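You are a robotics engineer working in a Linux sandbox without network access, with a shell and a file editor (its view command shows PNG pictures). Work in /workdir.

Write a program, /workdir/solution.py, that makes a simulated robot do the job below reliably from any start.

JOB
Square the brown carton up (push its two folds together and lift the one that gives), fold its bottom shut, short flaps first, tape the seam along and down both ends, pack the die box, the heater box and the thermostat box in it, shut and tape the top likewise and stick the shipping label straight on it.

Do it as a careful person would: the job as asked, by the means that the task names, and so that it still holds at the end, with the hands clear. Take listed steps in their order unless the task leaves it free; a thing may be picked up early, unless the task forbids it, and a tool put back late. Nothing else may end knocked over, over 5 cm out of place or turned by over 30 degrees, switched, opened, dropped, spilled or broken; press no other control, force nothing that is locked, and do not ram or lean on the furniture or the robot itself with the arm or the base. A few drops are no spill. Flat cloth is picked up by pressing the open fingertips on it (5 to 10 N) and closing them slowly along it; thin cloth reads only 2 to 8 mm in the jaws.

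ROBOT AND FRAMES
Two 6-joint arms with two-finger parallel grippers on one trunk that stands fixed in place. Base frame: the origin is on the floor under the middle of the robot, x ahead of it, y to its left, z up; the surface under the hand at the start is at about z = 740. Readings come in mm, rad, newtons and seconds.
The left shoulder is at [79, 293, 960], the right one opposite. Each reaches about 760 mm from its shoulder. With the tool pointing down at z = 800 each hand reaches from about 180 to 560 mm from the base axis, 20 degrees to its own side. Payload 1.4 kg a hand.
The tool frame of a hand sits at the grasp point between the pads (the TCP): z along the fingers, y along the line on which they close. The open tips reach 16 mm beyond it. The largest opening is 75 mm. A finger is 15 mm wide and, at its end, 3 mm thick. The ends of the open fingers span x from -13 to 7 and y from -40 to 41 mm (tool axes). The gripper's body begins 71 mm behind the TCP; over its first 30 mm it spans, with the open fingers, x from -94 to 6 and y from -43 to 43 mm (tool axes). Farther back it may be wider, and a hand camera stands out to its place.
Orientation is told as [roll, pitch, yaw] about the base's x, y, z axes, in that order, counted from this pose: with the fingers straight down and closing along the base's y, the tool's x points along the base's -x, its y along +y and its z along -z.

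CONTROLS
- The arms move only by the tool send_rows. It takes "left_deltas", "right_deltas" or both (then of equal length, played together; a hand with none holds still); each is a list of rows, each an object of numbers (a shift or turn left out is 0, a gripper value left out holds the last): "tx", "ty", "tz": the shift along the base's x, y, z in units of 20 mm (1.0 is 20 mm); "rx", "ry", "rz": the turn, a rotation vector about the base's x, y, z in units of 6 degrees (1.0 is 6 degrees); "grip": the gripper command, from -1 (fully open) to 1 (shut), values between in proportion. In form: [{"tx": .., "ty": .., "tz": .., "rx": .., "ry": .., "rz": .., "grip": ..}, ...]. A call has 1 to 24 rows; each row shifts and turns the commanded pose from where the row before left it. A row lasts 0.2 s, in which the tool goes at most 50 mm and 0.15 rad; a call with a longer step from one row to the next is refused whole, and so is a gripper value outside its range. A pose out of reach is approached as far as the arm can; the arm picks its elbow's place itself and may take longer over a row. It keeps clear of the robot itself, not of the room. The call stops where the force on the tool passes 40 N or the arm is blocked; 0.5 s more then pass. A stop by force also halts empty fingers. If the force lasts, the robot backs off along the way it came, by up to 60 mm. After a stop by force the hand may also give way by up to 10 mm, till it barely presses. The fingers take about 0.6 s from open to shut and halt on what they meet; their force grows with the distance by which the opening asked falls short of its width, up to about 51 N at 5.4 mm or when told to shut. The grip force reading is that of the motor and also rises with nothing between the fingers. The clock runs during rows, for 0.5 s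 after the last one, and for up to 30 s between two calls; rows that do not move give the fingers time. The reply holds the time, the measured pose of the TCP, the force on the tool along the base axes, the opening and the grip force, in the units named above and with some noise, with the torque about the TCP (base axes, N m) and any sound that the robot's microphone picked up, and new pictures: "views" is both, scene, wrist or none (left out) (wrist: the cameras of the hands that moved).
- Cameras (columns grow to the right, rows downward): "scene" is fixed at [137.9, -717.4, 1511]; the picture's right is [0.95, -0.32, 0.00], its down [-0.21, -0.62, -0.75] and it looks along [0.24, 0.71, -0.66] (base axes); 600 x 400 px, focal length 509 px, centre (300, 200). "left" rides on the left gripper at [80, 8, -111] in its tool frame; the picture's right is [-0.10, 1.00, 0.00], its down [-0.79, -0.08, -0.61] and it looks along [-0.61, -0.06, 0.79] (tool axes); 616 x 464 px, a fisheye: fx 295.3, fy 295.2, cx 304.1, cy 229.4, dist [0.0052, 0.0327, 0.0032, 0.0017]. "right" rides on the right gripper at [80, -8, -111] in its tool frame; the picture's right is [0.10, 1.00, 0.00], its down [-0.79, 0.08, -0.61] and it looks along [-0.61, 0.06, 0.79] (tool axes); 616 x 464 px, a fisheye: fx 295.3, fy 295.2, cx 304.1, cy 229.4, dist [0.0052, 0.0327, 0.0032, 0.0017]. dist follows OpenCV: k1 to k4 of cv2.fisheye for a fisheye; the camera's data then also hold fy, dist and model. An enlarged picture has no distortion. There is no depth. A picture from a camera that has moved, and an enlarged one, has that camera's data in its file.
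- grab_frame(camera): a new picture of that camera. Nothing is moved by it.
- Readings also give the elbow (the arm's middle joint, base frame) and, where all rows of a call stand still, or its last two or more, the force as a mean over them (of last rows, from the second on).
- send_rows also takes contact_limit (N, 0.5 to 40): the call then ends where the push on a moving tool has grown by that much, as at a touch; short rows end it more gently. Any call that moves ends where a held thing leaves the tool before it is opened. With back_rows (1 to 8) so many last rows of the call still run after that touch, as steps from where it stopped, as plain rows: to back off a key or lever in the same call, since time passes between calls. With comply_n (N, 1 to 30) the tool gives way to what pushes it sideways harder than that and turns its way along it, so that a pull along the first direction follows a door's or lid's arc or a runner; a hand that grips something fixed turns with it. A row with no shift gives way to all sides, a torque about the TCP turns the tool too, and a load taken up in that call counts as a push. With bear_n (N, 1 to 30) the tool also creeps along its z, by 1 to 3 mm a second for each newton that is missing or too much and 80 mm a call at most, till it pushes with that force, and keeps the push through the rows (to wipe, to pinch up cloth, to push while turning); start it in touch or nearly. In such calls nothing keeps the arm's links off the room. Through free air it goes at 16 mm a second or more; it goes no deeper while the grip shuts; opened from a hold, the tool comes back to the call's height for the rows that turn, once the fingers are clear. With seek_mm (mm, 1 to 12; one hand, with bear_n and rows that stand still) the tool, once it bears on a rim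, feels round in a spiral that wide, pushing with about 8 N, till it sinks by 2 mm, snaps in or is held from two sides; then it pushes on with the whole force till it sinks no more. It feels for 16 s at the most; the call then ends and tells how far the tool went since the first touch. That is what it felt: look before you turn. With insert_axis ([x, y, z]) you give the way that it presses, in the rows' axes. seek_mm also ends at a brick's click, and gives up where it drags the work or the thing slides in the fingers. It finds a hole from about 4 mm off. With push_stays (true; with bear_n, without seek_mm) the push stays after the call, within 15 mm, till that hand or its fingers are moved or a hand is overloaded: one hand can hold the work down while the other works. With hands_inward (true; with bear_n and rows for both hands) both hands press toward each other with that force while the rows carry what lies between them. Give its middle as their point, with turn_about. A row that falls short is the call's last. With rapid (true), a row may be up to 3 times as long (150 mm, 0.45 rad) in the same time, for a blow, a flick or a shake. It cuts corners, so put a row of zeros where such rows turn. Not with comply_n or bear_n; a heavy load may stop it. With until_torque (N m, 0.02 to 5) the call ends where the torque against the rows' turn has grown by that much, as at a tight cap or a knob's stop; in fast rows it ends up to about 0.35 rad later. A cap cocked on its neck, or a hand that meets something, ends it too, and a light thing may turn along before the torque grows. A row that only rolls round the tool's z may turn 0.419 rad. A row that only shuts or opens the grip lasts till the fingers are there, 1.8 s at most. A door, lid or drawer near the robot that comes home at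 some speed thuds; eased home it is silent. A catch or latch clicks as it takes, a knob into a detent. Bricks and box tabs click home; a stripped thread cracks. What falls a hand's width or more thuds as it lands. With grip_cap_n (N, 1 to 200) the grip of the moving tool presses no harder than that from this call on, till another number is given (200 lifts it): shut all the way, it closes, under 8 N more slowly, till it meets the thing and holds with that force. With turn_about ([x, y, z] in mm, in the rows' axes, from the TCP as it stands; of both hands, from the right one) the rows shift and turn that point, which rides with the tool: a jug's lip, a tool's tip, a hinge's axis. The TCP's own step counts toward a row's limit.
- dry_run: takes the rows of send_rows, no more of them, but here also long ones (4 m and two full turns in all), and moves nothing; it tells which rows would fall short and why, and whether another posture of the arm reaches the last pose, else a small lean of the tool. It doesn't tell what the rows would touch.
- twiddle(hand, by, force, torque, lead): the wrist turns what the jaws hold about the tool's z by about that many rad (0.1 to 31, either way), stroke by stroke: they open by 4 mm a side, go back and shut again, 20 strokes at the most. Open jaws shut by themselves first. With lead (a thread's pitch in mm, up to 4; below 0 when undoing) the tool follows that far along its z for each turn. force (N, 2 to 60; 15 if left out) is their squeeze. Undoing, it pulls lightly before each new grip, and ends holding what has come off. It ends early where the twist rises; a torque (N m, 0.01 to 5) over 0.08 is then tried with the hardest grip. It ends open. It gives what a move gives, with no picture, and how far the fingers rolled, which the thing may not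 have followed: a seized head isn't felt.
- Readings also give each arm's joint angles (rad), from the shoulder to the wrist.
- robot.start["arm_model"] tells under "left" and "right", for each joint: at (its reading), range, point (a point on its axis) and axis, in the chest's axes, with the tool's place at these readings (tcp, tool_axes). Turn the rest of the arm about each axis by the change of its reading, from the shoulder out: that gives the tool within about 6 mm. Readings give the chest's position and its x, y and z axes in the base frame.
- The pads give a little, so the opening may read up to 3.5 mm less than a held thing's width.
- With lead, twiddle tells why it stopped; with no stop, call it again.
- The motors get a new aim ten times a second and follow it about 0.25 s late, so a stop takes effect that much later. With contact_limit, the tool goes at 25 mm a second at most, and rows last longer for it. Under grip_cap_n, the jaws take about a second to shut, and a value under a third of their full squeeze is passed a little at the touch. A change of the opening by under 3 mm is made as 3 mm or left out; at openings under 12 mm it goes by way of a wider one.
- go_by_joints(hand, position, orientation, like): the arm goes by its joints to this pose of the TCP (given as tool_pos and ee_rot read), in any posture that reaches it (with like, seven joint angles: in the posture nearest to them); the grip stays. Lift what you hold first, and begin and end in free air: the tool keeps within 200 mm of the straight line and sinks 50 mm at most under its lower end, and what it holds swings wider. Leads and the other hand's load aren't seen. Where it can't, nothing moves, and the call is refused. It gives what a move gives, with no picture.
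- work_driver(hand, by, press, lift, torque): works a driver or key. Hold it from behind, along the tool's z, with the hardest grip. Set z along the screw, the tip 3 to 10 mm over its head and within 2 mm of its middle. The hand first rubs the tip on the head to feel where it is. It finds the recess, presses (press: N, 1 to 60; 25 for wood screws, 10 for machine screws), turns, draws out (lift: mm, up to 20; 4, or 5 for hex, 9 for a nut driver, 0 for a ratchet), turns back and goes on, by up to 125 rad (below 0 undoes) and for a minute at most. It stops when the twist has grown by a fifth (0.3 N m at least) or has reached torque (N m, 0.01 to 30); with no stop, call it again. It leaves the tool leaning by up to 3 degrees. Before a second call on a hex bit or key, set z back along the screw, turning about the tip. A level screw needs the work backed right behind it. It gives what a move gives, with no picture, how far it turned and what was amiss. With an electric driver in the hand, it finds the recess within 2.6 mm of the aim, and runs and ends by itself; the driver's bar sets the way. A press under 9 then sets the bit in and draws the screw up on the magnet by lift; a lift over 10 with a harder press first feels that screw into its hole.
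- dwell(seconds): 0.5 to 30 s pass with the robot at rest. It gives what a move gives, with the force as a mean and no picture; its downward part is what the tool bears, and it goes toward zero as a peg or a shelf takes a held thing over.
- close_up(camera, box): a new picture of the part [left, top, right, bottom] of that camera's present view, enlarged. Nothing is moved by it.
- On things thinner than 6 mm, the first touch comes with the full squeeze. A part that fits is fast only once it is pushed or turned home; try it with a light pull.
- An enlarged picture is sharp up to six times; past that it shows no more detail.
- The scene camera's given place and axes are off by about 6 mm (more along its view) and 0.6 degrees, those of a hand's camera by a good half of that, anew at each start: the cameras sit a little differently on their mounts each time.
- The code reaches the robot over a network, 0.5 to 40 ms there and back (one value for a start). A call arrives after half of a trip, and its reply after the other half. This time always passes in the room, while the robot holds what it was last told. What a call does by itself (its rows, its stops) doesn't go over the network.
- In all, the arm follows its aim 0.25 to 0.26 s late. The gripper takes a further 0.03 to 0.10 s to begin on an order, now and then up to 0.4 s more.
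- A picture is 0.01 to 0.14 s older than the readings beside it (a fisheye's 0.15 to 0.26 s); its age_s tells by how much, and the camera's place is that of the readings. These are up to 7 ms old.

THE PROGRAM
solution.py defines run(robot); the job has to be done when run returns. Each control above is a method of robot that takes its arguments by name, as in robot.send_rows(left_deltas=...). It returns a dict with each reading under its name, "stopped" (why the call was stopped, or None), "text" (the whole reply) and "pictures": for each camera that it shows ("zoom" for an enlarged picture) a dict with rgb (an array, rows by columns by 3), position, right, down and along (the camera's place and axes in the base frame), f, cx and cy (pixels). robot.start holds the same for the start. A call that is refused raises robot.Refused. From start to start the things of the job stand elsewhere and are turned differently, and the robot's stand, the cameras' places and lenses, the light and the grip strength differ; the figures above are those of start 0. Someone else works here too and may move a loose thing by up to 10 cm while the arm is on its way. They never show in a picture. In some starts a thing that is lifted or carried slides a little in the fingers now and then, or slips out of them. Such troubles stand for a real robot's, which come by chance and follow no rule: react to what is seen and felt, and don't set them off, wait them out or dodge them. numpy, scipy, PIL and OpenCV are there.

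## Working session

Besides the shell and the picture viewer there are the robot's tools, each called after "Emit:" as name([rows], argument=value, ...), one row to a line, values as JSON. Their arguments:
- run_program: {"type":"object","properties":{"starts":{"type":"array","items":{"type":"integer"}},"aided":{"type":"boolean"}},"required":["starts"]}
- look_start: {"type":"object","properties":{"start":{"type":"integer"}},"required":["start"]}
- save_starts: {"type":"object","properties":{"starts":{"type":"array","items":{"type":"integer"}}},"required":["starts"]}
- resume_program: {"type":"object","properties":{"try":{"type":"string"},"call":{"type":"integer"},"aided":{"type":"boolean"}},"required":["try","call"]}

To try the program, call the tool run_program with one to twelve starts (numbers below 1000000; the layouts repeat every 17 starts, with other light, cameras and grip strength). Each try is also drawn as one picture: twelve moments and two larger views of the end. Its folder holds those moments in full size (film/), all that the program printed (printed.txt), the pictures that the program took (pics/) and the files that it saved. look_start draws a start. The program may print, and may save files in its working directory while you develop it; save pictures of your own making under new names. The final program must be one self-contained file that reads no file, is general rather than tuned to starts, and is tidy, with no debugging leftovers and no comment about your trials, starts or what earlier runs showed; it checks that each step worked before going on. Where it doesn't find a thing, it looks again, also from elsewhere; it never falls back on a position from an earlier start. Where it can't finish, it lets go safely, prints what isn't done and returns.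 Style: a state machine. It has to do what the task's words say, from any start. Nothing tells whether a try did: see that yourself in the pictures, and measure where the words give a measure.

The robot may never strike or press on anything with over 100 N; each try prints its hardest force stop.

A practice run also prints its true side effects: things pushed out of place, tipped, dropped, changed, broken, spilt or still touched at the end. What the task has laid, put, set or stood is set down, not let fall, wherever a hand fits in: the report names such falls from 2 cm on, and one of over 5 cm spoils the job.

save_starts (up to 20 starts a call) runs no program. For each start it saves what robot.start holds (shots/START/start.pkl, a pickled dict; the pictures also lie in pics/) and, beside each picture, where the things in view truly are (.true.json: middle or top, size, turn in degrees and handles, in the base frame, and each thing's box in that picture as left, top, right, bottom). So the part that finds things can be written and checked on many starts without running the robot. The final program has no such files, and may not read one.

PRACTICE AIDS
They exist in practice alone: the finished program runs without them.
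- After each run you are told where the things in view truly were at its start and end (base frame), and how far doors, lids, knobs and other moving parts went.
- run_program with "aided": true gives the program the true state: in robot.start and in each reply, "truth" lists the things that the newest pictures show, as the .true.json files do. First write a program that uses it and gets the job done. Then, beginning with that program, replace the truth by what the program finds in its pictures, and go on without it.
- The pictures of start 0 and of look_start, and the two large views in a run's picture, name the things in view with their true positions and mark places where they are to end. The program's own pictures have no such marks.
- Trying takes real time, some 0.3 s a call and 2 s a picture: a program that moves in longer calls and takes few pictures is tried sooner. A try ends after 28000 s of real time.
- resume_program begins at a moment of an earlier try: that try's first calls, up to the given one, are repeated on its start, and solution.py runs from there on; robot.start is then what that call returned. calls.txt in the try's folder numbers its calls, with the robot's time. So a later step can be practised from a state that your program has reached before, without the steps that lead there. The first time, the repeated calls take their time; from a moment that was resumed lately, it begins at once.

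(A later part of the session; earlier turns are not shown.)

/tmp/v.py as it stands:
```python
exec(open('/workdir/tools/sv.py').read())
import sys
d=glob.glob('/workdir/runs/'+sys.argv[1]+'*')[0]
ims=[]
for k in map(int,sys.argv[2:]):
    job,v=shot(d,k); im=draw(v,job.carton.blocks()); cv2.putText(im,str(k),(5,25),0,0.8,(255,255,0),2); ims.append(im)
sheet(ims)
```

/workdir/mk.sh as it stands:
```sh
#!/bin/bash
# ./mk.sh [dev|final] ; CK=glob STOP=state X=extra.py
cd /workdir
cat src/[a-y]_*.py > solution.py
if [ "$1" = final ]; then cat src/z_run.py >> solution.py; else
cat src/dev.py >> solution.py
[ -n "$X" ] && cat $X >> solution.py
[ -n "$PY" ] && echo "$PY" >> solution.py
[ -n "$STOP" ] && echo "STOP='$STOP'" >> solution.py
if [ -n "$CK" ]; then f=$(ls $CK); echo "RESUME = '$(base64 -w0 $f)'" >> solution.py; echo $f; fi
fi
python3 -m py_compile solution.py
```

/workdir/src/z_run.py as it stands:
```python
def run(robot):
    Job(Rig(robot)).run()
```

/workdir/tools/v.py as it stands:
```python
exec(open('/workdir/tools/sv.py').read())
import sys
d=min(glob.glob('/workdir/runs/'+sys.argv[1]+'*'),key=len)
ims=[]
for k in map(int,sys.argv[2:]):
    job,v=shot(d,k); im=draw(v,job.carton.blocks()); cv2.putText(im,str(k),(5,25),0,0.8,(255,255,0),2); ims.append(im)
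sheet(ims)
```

```bash
cd /workdir; python3 tools/v.py 083_start12 56 57 58 92; grep -n "pic#5[5-9]\|pic#92" runs/083_start12/log.txt | cut -c1-200; cat runs/083_start12/printed.txt | cut -c1-300 | tail -8
```

```text
254:[213] pic#55 right C[278,-66,861]y-76t90 fb=49 kb=49 lb=87 lw=89 rb=87
265:[223] pic#56 scene C[352,-172,861]y-44t90 fb=49 kb=49 lb=89 lw=87 rb=89
268:[225] pic#57 right C[352,-172,861]y-44t90 fb=49 kb=49 lb=89 lw=87 rb=89
269:[226] pic#58 right C[352,-172,861]y-44t90 fb=49 kb=49 lb=89 lw=87 rb=89
271:[228] pic#59 scene C[352,-172,861]y-44t90 fb=49 kb=49 lb=89 lw=87 rb=89
343:[292] pic#92 right C[352,-172,861]y-44t90 fb=49 kb=49 lb=89 rb=89
tape end: the right hand was stopped: stopped in row 4 (right hand): the held thing left the tool; the commanded pose is now the measured one
tape end: can't find the tape gun
tape end: can't find the tape gun
tape end: can't find the tape gun
Not done: tape the bottom, pack the boxes, shut the top, tape the top, stick the label on straight, put the tape gun back
calls 296 t 500
```

View /tmp/m.png

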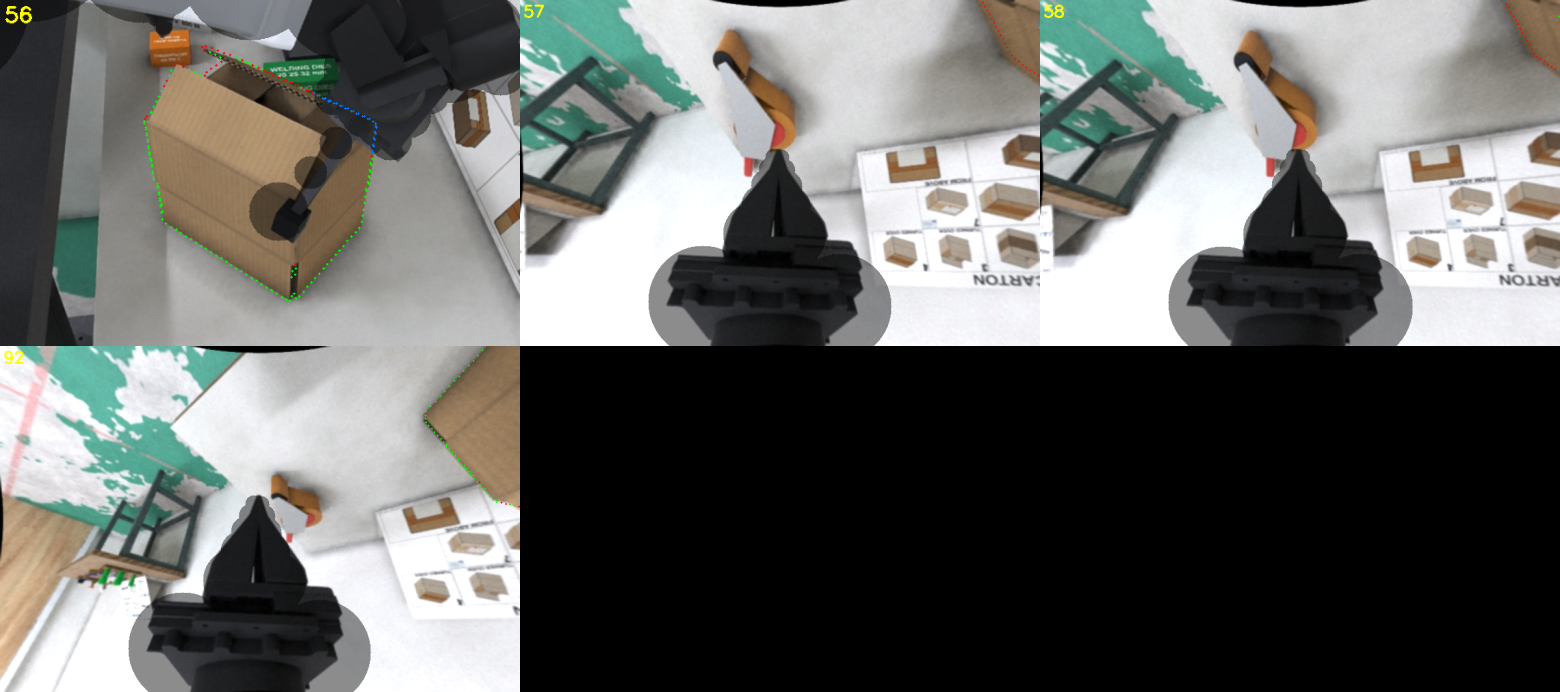

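```bash
cd /workdir; echo; grep -l "held thing left" runs/*/log.txt | while read f; do echo "$f: $(grep -m1 -B0 -n 'held thing left' $f | cut -c1-110) :: $(grep -m1 'TROUBLE.*held thing left' $f | grep -o "\[.*" | cut -c1-90)"; done
```

```text
runs/072_start7/log.txt: 62:[374] TEXT ['stopped in row 3 (left hand): the held thing left the tool; the commanded pose is now the meas :: ['pack:1822', 'move_box:1620', 'take:1388', 'move:1941', 'move:363', 'send:397']
runs/083_start12/log.txt: 243:[206] TEXT ['heard: thud', 'stopped in row 4 (right hand): the held thing left the tool; the commanded pos :: ['tape_end:1889', 'approach:676', 'travel:663', 'move:2145', 'move:366', 'send:401']
runs/083_start6/log.txt: 611:[498] TEXT ['stopped in row 7 (left hand): the held thing left the tool; the commanded pose is now the mea :: ['pack:1982', 'approach:676', 'travel:663', 'move:2145', 'move:366', 'send:401']
runs/084_start5/log.txt: 88:[75] TEXT ['stopped in row 7 (left hand): the held thing left the tool; the commanded pose is now the measu :: ['make_room:1725', 'move_box:1695', 'put:1483', 'approach:678', 'travel:663', 'move:2151',
runs/085_start15/log.txt: 489:[397] TEXT ['stopped in row 6 (left hand): the held thing left the tool; the commanded pose is now the mea :: ['pack:1989', 'approach:679', 'travel:664', 'move:2156', 'move:366', 'send:402']
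runs/095_start18/log.txt: 309:[249] TEXT ['heard: thud', 'stopped in row 17 (right hand): the held thing left the tool; the commanded po :: ['tape_end:2013', 'put:1514', 'approach:697', 'travel:682', 'move:2260', 'move:367', 'send
```

```bash
cd /workdir; tar czf bak/src_098.tgz src; PY="MAXT=7" ./mk.sh
```

```text
(no output)
```

Emit:
run_program(starts=[20,21,22,23,25,27,28,30], aided=true)

```text
start 20: the program ran to its end; ended at 1342 s after 802 calls; force stops 0; side effects: none; picture: runs/098_start20/film.png
truly, at the start (base frame, mm): brown carton middle [361.0, -120.0, 742.0], turned -126.0 degrees; die box middle [385.0, 82.0, 760.0], turned -60.0 degrees; brown carton inside top [324.0, -94.0, 813.0], turned -126.0 degrees; heater box middle [282.0, 313.0, 758.0], turned -129.0 degrees; thermostat box middle [363.0, 203.0, 759.0], turned -85.0 degrees; shipping label middle [493.0, 151.0, 815.0], turned -90.0 degrees; brown carton left bottom flap middle [311.0, -48.0, 748.0], turned to 0.0 degrees (shut 90.0, open 0.0); brown carton front bottom flap middle [290.0, -70.0, 742.0], turned to 0.0 degrees (shut 90.0, open 0.0); brown carton left wall middle [378.0, -96.0, 748.0], turned to 2.0 degrees (shut 90.0, open 0.0); brown carton back bottom flap middle [209.0, -184.0, 751.0], turned to 0.0 degrees (shut 90.0, open 0.0); label feeder middle [519.0, 151.0, 777.0], turned -90.0 degrees; brown carton back wall middle [279.0, -234.0, 751.0], turned to 178.0 degrees (shut 90.0, open 0.0); brown carton left top flap middle [445.0, -144.0, 748.0], turned to 0.0 degrees (shut 90.0, open 0.0); brown carton front top flap middle [431.0, -170.0, 742.0], turned to 0.0 degrees (shut 90.0, open 0.0); brown carton right wall middle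 [262.0, -259.0, 744.0], turned to 2.0 degrees (shut 90.0, open 0.0); brown carton back top flap middle [350.0, -284.0, 751.0], turned to 0.0 degrees (shut 90.0, open 0.0)
truly, at the end (base frame, mm): brown carton middle [455.0, -99.0, 792.0], turned -67.0 degrees; shipping label middle [364.0, -141.0, 845.0], turned -157.0 degrees; label feeder middle [519.0, 151.0, 777.0], turned -90.0 degrees; red tape gun middle [449.0, -457.0, 769.0], turned -2.0 degrees
truly, parts that move: brown carton left bottom flap turns from 90 (shut) to 0 (open) degrees: 0 at the start, 0 to 140.4 on the way, 89.7 at the end; brown carton front bottom flap turns from 90 (shut) to 0 (open) degrees: 0 at the start, 0 to 90.4 on the way, 90 at the end; brown carton left wall turns from 90 (shut) to 0 (open) degrees: 2 at the start, 2 to 135 on the way, 89.1 at the end; brown carton back bottom flap turns from 90 (shut) to 0 (open) degrees: 0 at the start, -0.3 to 90.3 on the way, 90 at the end; brown carton back wall turns from 90 (shut) to 0 (open) degrees: 178 at the start, 45 to 178 on the way, 90.9 at the end; brown carton left top flap turns from 90 (shut) to 0 (open) degrees: 0 at the start, 0 to 138.4 on the way, 89.8 at the end; brown carton front top flap turns from 90 (shut) to 0 (open) degrees: 0 at the start, -1.6 to 90.4 on the way, 90.2 at the end; brown carton right wall turns from 90 (shut) to 0 (open) degrees: 2 at the start, 2 to 135 on the way, 89.1 at the end
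tape end: the hand doesn't get down to the tape gun
The job is done.
calls 802 t 1342

start 21: the program ran to its end; ended at 675 s after 407 calls; force stops 0; side effects: none; picture: runs/098_start21/film.png
truly, at the start (base frame, mm): brown carton middle [420.0, -60.0, 742.0], turned -78.0 degrees; die box middle [342.0, 129.0, 760.0], turned -169.0 degrees; brown carton inside top [377.0, -69.0, 813.0], turned -78.0 degrees; heater box middle [417.0, 369.0, 758.0], turned -17.0 degrees; thermostat box middle [333.0, 237.0, 759.0], turned 17.0 degrees; shipping label middle [516.0, 141.0, 815.0], turned -75.0 degrees; brown carton left bottom flap middle [334.0, -47.0, 748.0], turned to 0.0 degrees (shut 90.0, open 0.0); brown carton front bottom flap middle [336.0, -78.0, 742.0], turned to 0.0 degrees (shut 90.0, open 0.0); brown carton left wall middle [414.0, -31.0, 748.0], turned to 2.0 degrees (shut 90.0, open 0.0); brown carton back bottom flap middle [364.0, -215.0, 751.0], turned to 0.0 degrees (shut 90.0, open 0.0); brown carton back wall middle [449.0, -197.0, 751.0], turned to 178.0 degrees (shut 90.0, open 0.0); brown carton left top flap middle [495.0, -14.0, 748.0], turned to 0.0 degrees (shut 90.0, open 0.0); brown carton right bottom flap middle [374.0, -243.0, 744.0], turned to -0.0 degrees (shut 90.0, open 0.0); brown carton front top flap middle [505.0, -43.0, 742.0], turned to 0.0 degrees (shut 90.0, open 0.0); brown carton back top flap middle [533.0, -180.0, 751.0], turned to 0.0 degrees (shut 90.0, open 0.0); brown carton right top flap middle [536.0, -210.0, 744.0], turned to -0.0 degrees (shut 90.0, open 0.0)
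truly, at the end (base frame, mm): brown carton middle [348.0, -169.0, 861.0], turned -45.0 degrees; die box middle [540.0, 317.0, 760.0], turned -105.0 degrees; heater box middle [417.0, 369.0, 758.0], turned -17.0 degrees; thermostat box middle [335.0, 278.0, 759.0], turned 15.0 degrees; shipping label middle [516.0, 141.0, 815.0], turned -75.0 degrees; brown carton front bottom flap middle [368.0, -149.0, 934.0], turned to 52.1 degrees (shut 90.0, open 0.0); brown carton left bottom flap middle [353.0, -73.0, 909.0], turned to 88.3 degrees (shut 90.0, open 0.0); brown carton left wall middle [329.0, -47.0, 861.0], turned to 88.1 degrees (shut 90.0, open 0.0); brown carton front top flap middle [348.0, -168.0, 775.0], turned to 1.1 degrees (shut 90.0, open 0.0); brown carton right bottom flap middle [447.0, -166.0, 911.0], turned to 86.1 degrees (shut 90.0, open 0.0); brown carton back bottom flap middle [444.0, -80.0, 946.0], turned to 19.9 degrees (shut 90.0, open 0.0); brown carton left top flap middle [329.0, -47.0, 779.0], turned to -0.3 degrees (shut 90.0, open 0.0); brown carton right wall middle [472.0, -192.0, 861.0], turned to 88.1 degrees (shut 90.0, open 0.0); brown carton back wall middle [453.0, -71.0, 861.0], turned to 91.9 degrees (shut 90.0, open 0.0); brown carton right top flap middle [472.0, -193.0, 779.0], turned to -0.0 degrees (shut 90.0, open 0.0); label feeder middle [541.0, 148.0, 777.0], turned -75.0 degrees
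truly, parts that move: brown carton left bottom flap turns from 90 (shut) to 0 (open) degrees: 0 at the start, 0 to 140.9 on the way, 88.3 at the end; brown carton front bottom flap turns from 90 (shut) to 0 (open) degrees: 0 at the start, 0 to 90.3 on the way, 52.1 at the end; brown carton left wall turns from 90 (shut) to 0 (open) degrees: 2 at the start, 2 to 135 on the way, 88.1 at the end; brown carton back bottom flap turns from 90 (shut) to 0 (open) degrees: 0 at the start, 0 to 61 on the way, 19.9 at the end; brown carton back wall turns from 90 (shut) to 0 (open) degrees: 178 at the start, 45 to 178 on the way, 91.9 at the end; brown carton left top flap turns from 90 (shut) to 0 (open) degrees: 0 at the start, -0.4 to 3.9 on the way, -0.3 at the end; brown carton right bottom flap turns from 90 (shut) to 0 (open) degrees: -0 at the start, -0 to 139 on the way, 86.1 at the end; brown carton front top flap turns from 90 (shut) to 0 (open) degrees: 0 at the start, 0 to 1.4 on the way, 1.1 at the end
make room: the left hand was stopped: stopped in row 1 (left hand): the held thing left the tool; the commanded pose is now the measured one
tape end: the tape doesn't take
tape end: the right hand was stopped: stopped in row 11 (right hand): the held thing left the tool; the commanded pose is now the measured one
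tape end: can't find the tape gun
tape end: can't find the tape gun
tape end: can't find the tape gun
tape end: can't find the tape gun
Not done: tape the bottom, pack the boxes, shut the top, tape the top, stick the label on straight, put the tape gun back
calls 407 t 675

start 22: the program ran to its end; ended at 769 s after 483 calls; force stops 0; side effects: sc gun is still touched; picture: runs/098_start22/film.png
truly, at the start (base frame, mm): brown carton middle [368.0, -143.0, 742.0], turned -84.0 degrees; die box middle [306.0, 45.0, 760.0], turned 86.0 degrees; brown carton inside top [323.0, -148.0, 813.0], turned -84.0 degrees; heater box middle [242.0, 207.0, 758.0], turned 63.0 degrees; thermostat box middle [463.0, 58.0, 759.0], turned -14.0 degrees; shipping label middle [462.0, 190.0, 815.0], turned -101.0 degrees; brown carton left bottom flap middle [282.0, -122.0, 748.0], turned to 0.0 degrees (shut 90.0, open 0.0); brown carton left wall middle [364.0, -113.0, 748.0], turned to 2.0 degrees (shut 90.0, open 0.0); brown carton front bottom flap middle [282.0, -152.0, 742.0], turned to 0.0 degrees (shut 90.0, open 0.0); brown carton left top flap middle [446.0, -103.0, 748.0], turned to 0.0 degrees (shut 90.0, open 0.0); brown carton front top flap middle [454.0, -133.0, 742.0], turned to 0.0 degrees (shut 90.0, open 0.0); brown carton back bottom flap middle [298.0, -291.0, 751.0], turned to 0.0 degrees (shut 90.0, open 0.0); label feeder middle [488.0, 185.0, 777.0], turned -101.0 degrees; brown carton back wall middle [384.0, -282.0, 751.0], turned to 178.0 degrees (shut 90.0, open 0.0); brown carton back top flap middle [469.0, -272.0, 751.0], turned to 0.0 degrees (shut 90.0, open 0.0); leaflet middle [716.0, -250.0, 873.0], turned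 -87.0 degrees
truly, at the end (base frame, mm): brown carton middle [338.0, -170.0, 861.0], turned -48.0 degrees; die box middle [367.0, 267.0, 760.0], turned -105.0 degrees; brown carton inside top [391.0, -122.0, 906.0], turned -48.0 degrees; heater box middle [242.0, 207.0, 758.0], turned 63.0 degrees; thermostat box middle [465.0, 75.0, 759.0], turned 0.0 degrees; shipping label middle [462.0, 190.0, 815.0], turned -101.0 degrees; red tape gun middle [447.0, -576.0, 769.0], turned 46.0 degrees; brown carton left bottom flap middle [347.0, -72.0, 911.0], turned to 86.2 degrees (shut 90.0, open 0.0); brown carton front bottom flap middle [359.0, -151.0, 934.0], turned to 53.1 degrees (shut 90.0, open 0.0); brown carton left wall middle [323.0, -45.0, 861.0], turned to 91.0 degrees (shut 90.0, open 0.0); brown carton back bottom flap middle [436.0, -79.0, 946.0], turned to 16.2 degrees (shut 90.0, open 0.0); brown carton back wall middle [443.0, -73.0, 861.0], turned to 89.0 degrees (shut 90.0, open 0.0); brown carton right bottom flap middle [434.0, -171.0, 910.0], turned to 87.8 degrees (shut 90.0, open 0.0); brown carton left top flap middle [323.0, -46.0, 779.0], turned to 1.2 degrees (shut 90.0, open 0.0); brown carton right wall middle [458.0, -197.0, 861.0], turned to 91.0 degrees (shut 90.0, open 0.0); brown carton front top flap middle [338.0, -170.0, 775.0], turned to 1.2 degrees (shut 90.0, open 0.0)
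truly, parts that move: brown carton left bottom flap turns from 90 (shut) to 0 (open) degrees: 0 at the start, 0 to 141.9 on the way, 86.2 at the end; brown carton left wall turns from 90 (shut) to 0 (open) degrees: 2 at the start, 2 to 135 on the way, 91 at the end; brown carton front bottom flap turns from 90 (shut) to 0 (open) degrees: 0 at the start, -0.1 to 90.4 on the way, 53.1 at the end; brown carton left top flap turns from 90 (shut) to 0 (open) degrees: 0 at the start, 0 to 1.7 on the way, 1.2 at the end; brown carton front top flap turns from 90 (shut) to 0 (open) degrees: 0 at the start, -1 to 5.7 on the way, 1.2 at the end; brown carton back bottom flap turns from 90 (shut) to 0 (open) degrees: 0 at the start, 0 to 50.1 on the way, 16.2 at the end; brown carton back wall turns from 90 (shut) to 0 (open) degrees: 178 at the start, 45 to 178 on the way, 89 at the end; brown carton back top flap turns from 90 (shut) to 0 (open) degrees: 0 at the start, 0 to 6 on the way, 0.9 at the end
square up: the carton doesn't open
tape end: the tape doesn't take
tape end: the tape doesn't take
tape end: the tape doesn't take
tape end: the tape doesn't take
tape end: the tape doesn't take
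tape end: the hand doesn't get down to the tape gun
Not done: tape the bottom, pack the boxes, shut the top, tape the top, stick the label on straight, put the tape gun back
calls 483 t 769

start 23: the program ran to its end; ended at 811 s after 487 calls; force stops 0; side effects: sc carton front bottom is still touched; sc gun is still touched; sc carton back bottom is still touched; picture: runs/098_start23/film.png
truly, at the start (base frame, mm): brown carton middle [443.0, -40.0, 742.0], turned -69.0 degrees; die box middle [438.0, 140.0, 760.0], turned -147.0 degrees; brown carton inside top [402.0, -55.0, 813.0], turned -69.0 degrees; heater box middle [418.0, 330.0, 758.0], turned -87.0 degrees; thermostat box middle [602.0, 91.0, 759.0], turned -126.0 degrees; shipping label middle [577.0, 272.0, 815.0], turned -53.0 degrees; brown carton left bottom flap middle [356.0, -41.0, 748.0], turned to 0.0 degrees (shut 90.0, open 0.0); brown carton front bottom flap middle [363.0, -70.0, 742.0], turned to 0.0 degrees (shut 90.0, open 0.0); brown carton left wall middle [433.0, -11.0, 748.0], turned to 2.0 degrees (shut 90.0, open 0.0); brown carton back bottom flap middle [412.0, -201.0, 751.0], turned to 0.0 degrees (shut 90.0, open 0.0); label feeder middle [598.0, 288.0, 777.0], turned -53.0 degrees; brown carton left top flap middle [510.0, 18.0, 748.0], turned to 0.0 degrees (shut 90.0, open 0.0); brown carton front top flap middle [524.0, -9.0, 742.0], turned to 0.0 degrees (shut 90.0, open 0.0); brown carton back wall middle [493.0, -171.0, 751.0], turned to 178.0 degrees (shut 90.0, open 0.0); brown carton back top flap middle [573.0, -140.0, 751.0], turned to 0.0 degrees (shut 90.0, open 0.0)
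truly, at the end (base frame, mm): brown carton middle [353.0, -152.0, 861.0], turned -52.0 degrees; die box middle [481.0, 222.0, 760.0], turned 74.0 degrees; brown carton inside top [409.0, -107.0, 906.0], turned -52.0 degrees; heater box middle [418.0, 330.0, 758.0], turned -87.0 degrees; thermostat box middle [602.0, 91.0, 759.0], turned -126.0 degrees; shipping label middle [577.0, 272.0, 815.0], turned -53.0 degrees; brown carton left bottom flap middle [367.0, -52.0, 908.0], turned to 90.0 degrees (shut 90.0, open 0.0); brown carton front bottom flap middle [381.0, -130.0, 912.0], turned to 90.3 degrees (shut 90.0, open 0.0); brown carton left wall middle [344.0, -25.0, 861.0], turned to 92.6 degrees (shut 90.0, open 0.0); red tape gun middle [488.0, -203.0, 1035.0], turned -46.0 degrees; brown carton back bottom flap middle [454.0, -63.0, 946.0], turned to 15.8 degrees (shut 90.0, open 0.0); brown carton back wall middle [462.0, -57.0, 861.0], turned to 87.4 degrees (shut 90.0, open 0.0); brown carton right bottom flap middle [447.0, -157.0, 908.0], turned to 90.0 degrees (shut 90.0, open 0.0); brown carton left top flap middle [344.0, -25.0, 779.0], turned to -0.0 degrees (shut 90.0, open 0.0); brown carton right wall middle [471.0, -184.0, 861.0], turned to 92.6 degrees (shut 90.0, open 0.0); brown carton back top flap middle [462.0, -57.0, 775.0], turned to -1.1 degrees (shut 90.0, open 0.0)
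truly, parts that move: brown carton left bottom flap turns from 90 (shut) to 0 (open) degrees: 0 at the start, 0 to 140.5 on the way, 90 at the end; brown carton front bottom flap turns from 90 (shut) to 0 (open) degrees: 0 at the start, 0 to 90.4 on the way, 90.3 at the end; brown carton left wall turns from 90 (shut) to 0 (open) degrees: 2 at the start, 2 to 135 on the way, 92.6 at the end; brown carton back bottom flap turns from 90 (shut) to 0 (open) degrees: 0 at the start, -0.1 to 43.6 on the way, 15.8 at the end; brown carton left top flap turns from 90 (shut) to 0 (open) degrees: 0 at the start, 0 to 0 on the way, -0 at the end; brown carton front top flap turns from 90 (shut) to 0 (open) degrees: 0 at the start, -1.1 to 9 on the way, 4.4 at the end; brown carton back wall turns from 90 (shut) to 0 (open) degrees: 178 at the start, 45 to 178 on the way, 87.4 at the end; brown carton back top flap turns from 90 (shut) to 0 (open) degrees: 0 at the start, -1.1 to 5.9 on the way, -1.1 at the end
make room: the die box isn't in the fingers
square up: the fingers slip over the fold
tape end: the tape doesn't take
tape end: the tape doesn't take
tape end: the tape doesn't take
tape end: the tape doesn't take
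tape end: the tape doesn't take
Not done: tape the bottom, pack the boxes, shut the top, tape the top, stick the label on straight, put the tape gun back
calls 487 t 811

start 25: the program ran to its end; ended at 842 s after 501 calls; force stops 0; side effects: none; picture: runs/098_start25/film.png
truly, at the start (base frame, mm): brown carton middle [412.0, -149.0, 742.0], turned -93.0 degrees; die box middle [450.0, 51.0, 760.0], turned 145.0 degrees; brown carton inside top [367.0, -146.0, 813.0], turned -93.0 degrees; heater box middle [411.0, 180.0, 758.0], turned 82.0 degrees; thermostat box middle [645.0, 18.0, 759.0], turned 116.0 degrees; shipping label middle [587.0, 185.0, 815.0], turned -90.0 degrees; brown carton left bottom flap middle [331.0, -114.0, 748.0], turned to 0.0 degrees (shut 90.0, open 0.0); brown carton front bottom flap middle [326.0, -144.0, 742.0], turned to 0.0 degrees (shut 90.0, open 0.0); brown carton left wall middle [413.0, -119.0, 748.0], turned to 2.0 degrees (shut 90.0, open 0.0); brown carton back bottom flap middle [317.0, -284.0, 751.0], turned to 0.0 degrees (shut 90.0, open 0.0); brown carton back wall middle [404.0, -289.0, 751.0], turned to 178.0 degrees (shut 90.0, open 0.0); brown carton left top flap middle [496.0, -124.0, 748.0], turned to 0.0 degrees (shut 90.0, open 0.0); brown carton front top flap middle [498.0, -154.0, 742.0], turned to 0.0 degrees (shut 90.0, open 0.0); brown carton back top flap middle [490.0, -294.0, 751.0], turned to 0.0 degrees (shut 90.0, open 0.0); label feeder middle [613.0, 185.0, 777.0], turned -90.0 degrees
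truly, at the end (base frame, mm): brown carton middle [369.0, -157.0, 861.0], turned -50.0 degrees; die box middle [378.0, 299.0, 760.0], turned -164.0 degrees; brown carton inside top [424.0, -110.0, 906.0], turned -50.0 degrees; heater box middle [411.0, 180.0, 758.0], turned 82.0 degrees; thermostat box middle [645.0, 18.0, 759.0], turned 116.0 degrees; shipping label middle [587.0, 185.0, 815.0], turned -90.0 degrees; brown carton front bottom flap middle [391.0, -138.0, 934.0], turned to 53.1 degrees (shut 90.0, open 0.0); brown carton left bottom flap middle [381.0, -58.0, 911.0], turned to 86.2 degrees (shut 90.0, open 0.0); brown carton right bottom flap middle [466.0, -160.0, 910.0], turned to 87.8 degrees (shut 90.0, open 0.0); brown carton left wall middle [357.0, -32.0, 861.0], turned to 91.0 degrees (shut 90.0, open 0.0); brown carton front top flap middle [370.0, -156.0, 775.0], turned to 1.5 degrees (shut 90.0, open 0.0); brown carton back bottom flap middle [468.0, -69.0, 946.0], turned to 19.3 degrees (shut 90.0, open 0.0); brown carton left top flap middle [357.0, -32.0, 779.0], turned to 0.0 degrees (shut 90.0, open 0.0); brown carton back wall middle [477.0, -62.0, 861.0], turned to 89.0 degrees (shut 90.0, open 0.0); label feeder middle [613.0, 185.0, 777.0], turned -90.0 degrees; brown carton back top flap middle [477.0, -62.0, 775.0], turned to -0.3 degrees (shut 90.0, open 0.0)
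truly, parts that move: brown carton left bottom flap turns from 90 (shut) to 0 (open) degrees: 0 at the start, 0 to 141.9 on the way, 86.2 at the end; brown carton front bottom flap turns from 90 (shut) to 0 (open) degrees: 0 at the start, 0 to 90.3 on the way, 53.1 at the end; brown carton left wall turns from 90 (shut) to 0 (open) degrees: 2 at the start, 2 to 135 on the way, 91 at the end; brown carton back bottom flap turns from 90 (shut) to 0 (open) degrees: 0 at the start, -0.2 to 60.2 on the way, 19.3 at the end; brown carton back wall turns from 90 (shut) to 0 (open) degrees: 178 at the start, 45 to 178 on the way, 89 at the end; brown carton left top flap turns from 90 (shut) to 0 (open) degrees: 0 at the start, 0 to 0 on the way, 0 at the end; brown carton front top flap turns from 90 (shut) to 0 (open) degrees: 0 at the start, -2.6 to 3 on the way, 1.5 at the end; brown carton back top flap turns from 90 (shut) to 0 (open) degrees: 0 at the start, -0.3 to 5.4 on the way, -0.3 at the end
tape end: the tape doesn't take
tape end: the tape doesn't take
tape end: the tape doesn't take
tape end: the tape doesn't take
tape end: the tape doesn't take
tape end: the right hand was stopped: stopped in row 19 (right hand): the held thing left the tool; the commanded pose is now the measured one
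tape end: can't find the tape gun
Not done: tape the bottom, pack the boxes, shut the top, tape the top, stick the label on straight, put the tape gun back
calls 501 t 842

start 27: the program ran to its end; ended at 1226 s after 755 calls; force stops 0; side effects: none; picture: runs/098_start27/film.png
truly, at the start (base frame, mm): brown carton middle [368.0, -74.0, 742.0], turned -63.0 degrees; die box middle [282.0, 146.0, 760.0], turned -143.0 degrees; brown carton inside top [328.0, -94.0, 813.0], turned -63.0 degrees; heater box middle [409.0, 325.0, 758.0], turned 6.0 degrees; thermostat box middle [402.0, 158.0, 759.0], turned -73.0 degrees; shipping label middle [513.0, 164.0, 815.0], turned -62.0 degrees; brown carton left bottom flap middle [281.0, -85.0, 748.0], turned to 0.0 degrees (shut 90.0, open 0.0); brown carton front bottom flap middle [291.0, -114.0, 742.0], turned to 0.0 degrees (shut 90.0, open 0.0); brown carton left wall middle [354.0, -47.0, 748.0], turned to 2.0 degrees (shut 90.0, open 0.0); brown carton back bottom flap middle [356.0, -238.0, 751.0], turned to 0.0 degrees (shut 90.0, open 0.0); brown carton back wall middle [432.0, -198.0, 751.0], turned to 178.0 degrees (shut 90.0, open 0.0); brown carton left top flap middle [427.0, -9.0, 748.0], turned to 0.0 degrees (shut 90.0, open 0.0); brown carton front top flap middle [444.0, -34.0, 742.0], turned to 0.0 degrees (shut 90.0, open 0.0); brown carton back top flap middle [509.0, -158.0, 751.0], turned to 0.0 degrees (shut 90.0, open 0.0); label feeder middle [536.0, 176.0, 777.0], turned -62.0 degrees; red tape gun middle [476.0, -448.0, 769.0], turned 2.0 degrees
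truly, at the end (base frame, mm): brown carton middle [452.0, -87.0, 792.0], turned -66.0 degrees; shipping label middle [364.0, -136.0, 845.0], turned -157.0 degrees; red tape gun middle [482.0, -450.0, 769.0], turned 2.0 degrees; brown carton right wall middle [428.0, -210.0, 792.0], turned to 89.2 degrees (shut 90.0, open 0.0); brown carton right top flap middle [413.0, -177.0, 839.0], turned to 89.9 degrees (shut 90.0, open 0.0); brown carton back wall middle [321.0, -147.0, 792.0], turned to 90.8 degrees (shut 90.0, open 0.0); brown carton back top flap middle [354.0, -132.0, 843.0], turned to 90.1 degrees (shut 90.0, open 0.0); brown carton back bottom flap middle [354.0, -132.0, 742.0], turned to 90.0 degrees (shut 90.0, open 0.0); brown carton front top flap middle [419.0, -101.0, 843.0], turned to 90.2 degrees (shut 90.0, open 0.0); label feeder middle [536.0, 176.0, 777.0], turned -62.0 degrees; brown carton left top flap middle [360.0, -56.0, 839.0], turned to 89.9 degrees (shut 90.0, open 0.0); brown carton left wall middle [345.0, -24.0, 792.0], turned to 89.2 degrees (shut 90.0, open 0.0); brown carton left bottom flap middle [360.0, -56.0, 745.0], turned to 89.7 degrees (shut 90.0, open 0.0)
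truly, parts that move: brown carton left bottom flap turns from 90 (shut) to 0 (open) degrees: 0 at the start, 0 to 141.4 on the way, 89.7 at the end; brown carton front bottom flap turns from 90 (shut) to 0 (open) degrees: 0 at the start, -0.3 to 90.4 on the way, 90 at the end; brown carton left wall turns from 90 (shut) to 0 (open) degrees: 2 at the start, 2 to 135 on the way, 89.2 at the end; brown carton back bottom flap turns from 90 (shut) to 0 (open) degrees: 0 at the start, -0.5 to 90.4 on the way, 90 at the end; brown carton back wall turns from 90 (shut) to 0 (open) degrees: 178 at the start, 45 to 178 on the way, 90.8 at the end; brown carton left top flap turns from 90 (shut) to 0 (open) degrees: 0 at the start, 0 to 138.3 on the way, 89.9 at the end; brown carton front top flap turns from 90 (shut) to 0 (open) degrees: 0 at the start, -1.5 to 90.3 on the way, 90.2 at the end; brown carton back top flap turns from 90 (shut) to 0 (open) degrees: 0 at the start, -1.5 to 90.3 on the way, 90.1 at the end
tape end: the hand doesn't get down to the tape gun
The job is done.
calls 755 t 1226

start 28: the program ran to its end; ended at 1030 s after 671 calls; force stops 0; side effects: none; picture: runs/098_start28/film.png
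truly, at the start (base frame, mm): die box middle [212.0, 156.0, 760.0], turned -121.0 degrees; brown carton inside top [430.0, -81.0, 813.0], turned 179.0 degrees; heater box middle [341.0, 222.0, 758.0], turned -165.0 degrees; thermostat box middle [443.0, 64.0, 759.0], turned -47.0 degrees; shipping label middle [460.0, 195.0, 815.0], turned -90.0 degrees; brown carton back wall middle [289.0, -122.0, 751.0], turned to 178.0 degrees (shut 90.0, open 0.0); brown carton back bottom flap middle [291.0, -36.0, 751.0], turned to 0.0 degrees (shut 90.0, open 0.0); brown carton back top flap middle [287.0, -208.0, 751.0], turned to 0.0 degrees (shut 90.0, open 0.0); brown carton right top flap middle [257.0, -204.0, 744.0], turned to -0.0 degrees (shut 90.0, open 0.0); brown carton left wall middle [459.0, -126.0, 748.0], turned to 2.0 degrees (shut 90.0, open 0.0); brown carton front bottom flap middle [431.0, -39.0, 742.0], turned to 0.0 degrees (shut 90.0, open 0.0); label feeder middle [486.0, 195.0, 777.0], turned -90.0 degrees; brown carton front top flap middle [427.0, -212.0, 742.0], turned to 0.0 degrees (shut 90.0, open 0.0); brown carton left bottom flap middle [461.0, -44.0, 748.0], turned to 0.0 degrees (shut 90.0, open 0.0); brown carton left top flap middle [457.0, -209.0, 748.0], turned to 0.0 degrees (shut 90.0, open 0.0); red tape gun middle [364.0, -466.0, 769.0], turned 10.0 degrees
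truly, at the end (base frame, mm): brown carton middle [314.0, -167.0, 792.0], turned 88.0 degrees; die box middle [201.0, 160.0, 760.0], turned -117.0 degrees; heater box middle [373.0, -127.0, 765.0], turned 87.0 degrees; shipping label middle [460.0, 195.0, 815.0], turned -90.0 degrees; brown carton right top flap middle [389.0, -65.0, 875.0], turned to 0.1 degrees (shut 90.0, open 0.0); red tape gun middle [374.0, -465.0, 769.0], turned 11.0 degrees; label feeder middle [486.0, 195.0, 777.0], turned -90.0 degrees; brown carton right wall middle [390.0, -65.0, 793.0], turned to 88.2 degrees (shut 90.0, open 0.0); brown carton front top flap middle [314.0, -167.0, 879.0], turned to 0.6 degrees (shut 90.0, open 0.0); brown carton back top flap middle [457.0, -168.0, 879.0], turned to -0.3 degrees (shut 90.0, open 0.0)
truly, parts that move: brown carton back wall turns from 90 (shut) to 0 (open) degrees: 178 at the start, 45 to 178 on the way, 91.8 at the end; brown carton back bottom flap turns from 90 (shut) to 0 (open) degrees: 0 at the start, -0.5 to 90.4 on the way, 89.8 at the end; brown carton back top flap turns from 90 (shut) to 0 (open) degrees: 0 at the start, -0.3 to 3.9 on the way, -0.3 at the end; brown carton right top flap turns from 90 (shut) to 0 (open) degrees: -0 at the start, -0.1 to 0.1 on the way, 0.1 at the end; brown carton left wall turns from 90 (shut) to 0 (open) degrees: 2 at the start, 2 to 135 on the way, 88.2 at the end; brown carton front bottom flap turns from 90 (shut) to 0 (open) degrees: 0 at the start, -0.4 to 90.4 on the way, 90.1 at the end; brown carton front top flap turns from 90 (shut) to 0 (open) degrees: 0 at the start, -2.2 to 2.3 on the way, 0.6 at the end; brown carton left bottom flap turns from 90 (shut) to 0 (open) degrees: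 0 at the start, 0 to 142.3 on the way, 89.8 at the end
tape end: the hand doesn't get down to the tape gun
ready box: the die box isn't in the fingers
Not done: pack the boxes, shut the top, tape the top, stick the label on straight
calls 671 t 1030

start 30: the program ran to its end; ended at 613 s after 349 calls; force stops 0; side effects: none; picture: runs/098_start30/film.png
truly, at the start (base frame, mm): brown carton middle [409.0, -108.0, 742.0], turned -75.0 degrees; die box middle [382.0, 92.0, 760.0], turned -169.0 degrees; brown carton inside top [366.0, -120.0, 813.0], turned -75.0 degrees; heater box middle [477.0, 218.0, 758.0], turned 117.0 degrees; thermostat box middle [521.0, 88.0, 759.0], turned -83.0 degrees; shipping label middle [693.0, 125.0, 815.0], turned -100.0 degrees; brown carton left bottom flap middle [322.0, -100.0, 748.0], turned to 0.0 degrees (shut 90.0, open 0.0); brown carton front bottom flap middle [326.0, -130.0, 742.0], turned to 0.0 degrees (shut 90.0, open 0.0); brown carton left wall middle [402.0, -79.0, 748.0], turned to 2.0 degrees (shut 90.0, open 0.0); brown carton back bottom flap middle [362.0, -265.0, 751.0], turned to 0.0 degrees (shut 90.0, open 0.0); brown carton left top flap middle [481.0, -58.0, 748.0], turned to 0.0 degrees (shut 90.0, open 0.0); brown carton back wall middle [445.0, -243.0, 751.0], turned to 178.0 degrees (shut 90.0, open 0.0); brown carton front top flap middle [493.0, -86.0, 742.0], turned to 0.0 degrees (shut 90.0, open 0.0); brown carton back top flap middle [529.0, -221.0, 751.0], turned to 0.0 degrees (shut 90.0, open 0.0); label feeder middle [719.0, 121.0, 777.0], turned -100.0 degrees
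truly, at the end (base frame, mm): brown carton middle [359.0, -176.0, 861.0], turned -47.0 degrees; die box middle [363.0, 239.0, 760.0], turned 105.0 degrees; heater box middle [477.0, 218.0, 758.0], turned 117.0 degrees; thermostat box middle [545.0, 295.0, 759.0], turned 90.0 degrees; shipping label middle [693.0, 125.0, 815.0], turned -100.0 degrees; brown carton left bottom flap middle [366.0, -81.0, 909.0], turned to 88.2 degrees (shut 90.0, open 0.0); brown carton left wall middle [342.0, -54.0, 861.0], turned to 88.2 degrees (shut 90.0, open 0.0); brown carton front bottom flap middle [379.0, -157.0, 934.0], turned to 52.0 degrees (shut 90.0, open 0.0); brown carton back bottom flap middle [458.0, -88.0, 946.0], turned to 17.9 degrees (shut 90.0, open 0.0); brown carton back wall middle [466.0, -81.0, 861.0], turned to 91.8 degrees (shut 90.0, open 0.0); brown carton left top flap middle [342.0, -54.0, 779.0], turned to 0.0 degrees (shut 90.0, open 0.0); brown carton right bottom flap middle [459.0, -176.0, 911.0], turned to 85.6 degrees (shut 90.0, open 0.0); brown carton front top flap middle [359.0, -176.0, 775.0], turned to 1.3 degrees (shut 90.0, open 0.0); brown carton back top flap middle [466.0, -80.0, 775.0], turned to -0.2 degrees (shut 90.0, open 0.0); brown carton right wall middle [482.0, -202.0, 861.0], turned to 88.2 degrees (shut 90.0, open 0.0)
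truly, parts that move: brown carton left bottom flap turns from 90 (shut) to 0 (open) degrees: 0 at the start, 0 to 141.1 on the way, 88.2 at the end; brown carton front bottom flap turns from 90 (shut) to 0 (open) degrees: 0 at the start, 0 to 90.4 on the way, 52 at the end; brown carton left wall turns from 90 (shut) to 0 (open) degrees: 2 at the start, 2 to 135 on the way, 88.2 at the end; brown carton back bottom flap turns from 90 (shut) to 0 (open) degrees: 0 at the start, -0.2 to 54.4 on the way, 17.9 at the end; brown carton left top flap turns from 90 (shut) to 0 (open) degrees: 0 at the start, 0 to 0 on the way, 0 at the end; brown carton back wall turns from 90 (shut) to 0 (open) degrees: 178 at the start, 45 to 178 on the way, 91.8 at the end; brown carton front top flap turns from 90 (shut) to 0 (open) degrees: 0 at the start, -0.1 to 6.9 on the way, 1.3 at the end; brown carton back top flap turns from 90 (shut) to 0 (open) degrees: 0 at the start, -0.3 to 4.9 on the way, -0.2 at the end
ready gun: the hand doesn't get down to the tape gun
tape end: the tape doesn't take
tape end: the tape doesn't take
tape end: the right hand was stopped: stopped in row 23 (right hand): the held thing left the tool; the commanded pose is now the measured one
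tape end: out of reach for the right arm
tape end: out of reach for the right arm
tape end: out of reach for the right arm
Not done: tape the bottom, pack the boxes, shut the top, tape the top, stick the label on straight, put the tape gun back
calls 349 t 611
```

```bash
cd /workdir; cat tools/l.sh; cat tools/flapstat.py | head -40; sed -n 255,420p src/h_job.py | grep -n "def \|fold" | head -60
```

```text
#!/bin/bash
# l.sh RUN FROM TO [width]: compact log between two call numbers
awk -v a=$2 -v b=$3 '/^\[[0-9]+\]/{n=substr($1,2)+0} n>=a && n<=b' $( [ -d runs/$1 ] && echo runs/$1/log.txt || echo runs/$1*/log.txt ) | sed -E -e 's/<[a-z_]+:[0-9]+//g' -e 's/ +/ /g' -e 's/\[ /[/g' -e 's/([0-9])\.[0-9]+/\1/g' -e 's/\. / /g' -e 's/\.\]/]/g' -e 's/-0([] ])/0\1/g' | cut -c1-${4:-190} | uniq
import glob,re,sys
for d in sorted(glob.glob('runs/*_start*')):
    if int(d[5:8])<int(sys.argv[1]): continue
    try: L=open(d+'/log.txt').read().split('\n')
    except: continue
    out=[];want=False
    for l in L:
        if l.startswith('=== fold_long_flap'): want=True; out.append('|')
        elif want and 'pic#' in l and 'scene' in l and 'lw=' in l:
            v=dict(re.findall(r'(\w\w)=(-?\d+)',l)); top='792' in l or '793' in l
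            out.append(('T' if top else 'B')+'/'.join(v.get(k,'?') for k in (('lt','rt') if top else ('lb','rb')))+' s'+v['lw']); want=False
        elif l.startswith('TROUBLE') and 'flap' in l: out.append('JAM')
    if out: print(d[5:],' '.join(out))
5:    def square_up(self):
20:        anchor, hinge = self.touch_folds(u)
22:            self.lift_fold(anchor, hinge, u)
29:    def push_back(self):
30:        """Pushes the half open carton by its left fold to where the left hand has room."""
43:    def slanted(self, h, degrees):
46:    def touch_folds(self, u):
47:        """Plants the left fingers behind the left fold and sets the right ones to the right fold, at just its height.
53:        def tips(height, **how):
61:        level = rig.where(RIGHT)[2] + 0.32*rig.force(RIGHT)[2] + self.fold_height if carton.flat else TABLE + rise
73:    def lift_fold(self, anchor, hinge, u):
74:        """Pushes the folds together and lifts the right one, till the walls are past square."""
77:        def push(angle, force):
83:        def go(*steps):
91:                    self.fold_height -= 1.8
92:                    raise Trouble('the fingers slip over the fold')
95:                self.fold_height += 1.3
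98:        expect(norm(rig.lag(RIGHT)) < 25, "the fold doesn't rise")
100:    def overbend(self, anchor, hinge, u):
101:        """Hooks the right fingers over the raised fold and holds the walls well past square, so that they stay up."""
104:        def over(at, slant, beyond=20):
107:        def swing(radius, *angles):
116:    def stand_up(self):
125:        self.folded = self.taped = 0
127:        return 'find_box' if carton.form.lower_shut else 'fold_short_flap'
129:    def fold_short_flap(self):
131:        self.fold(self.folded, SHORT_FOLD, 55)
132:        self.folded += 1
133:        return 'fold_short_flap' if self.folded < 2 else 'crease_short_flaps'
135:    def crease_short_flaps(self):
143:        def both(*steps, **how):
149:        carton.forms = [carton.form, carton.form.folded(85, 0, 1)]
155:        return 'fold_long_flap'
157:    def fold_long_flap(self):
160:        self.fold(self.folded, LONG_FOLD, 48, 'crease_short_flaps' if self.tries > 1 else None)
161:        self.folded += 1
162:        if self.folded < 4:
163:            return 'fold_long_flap'
164:        self.done.add('shut the top' if self.carton.form.lower_shut else 'fold the bottom shut')
```

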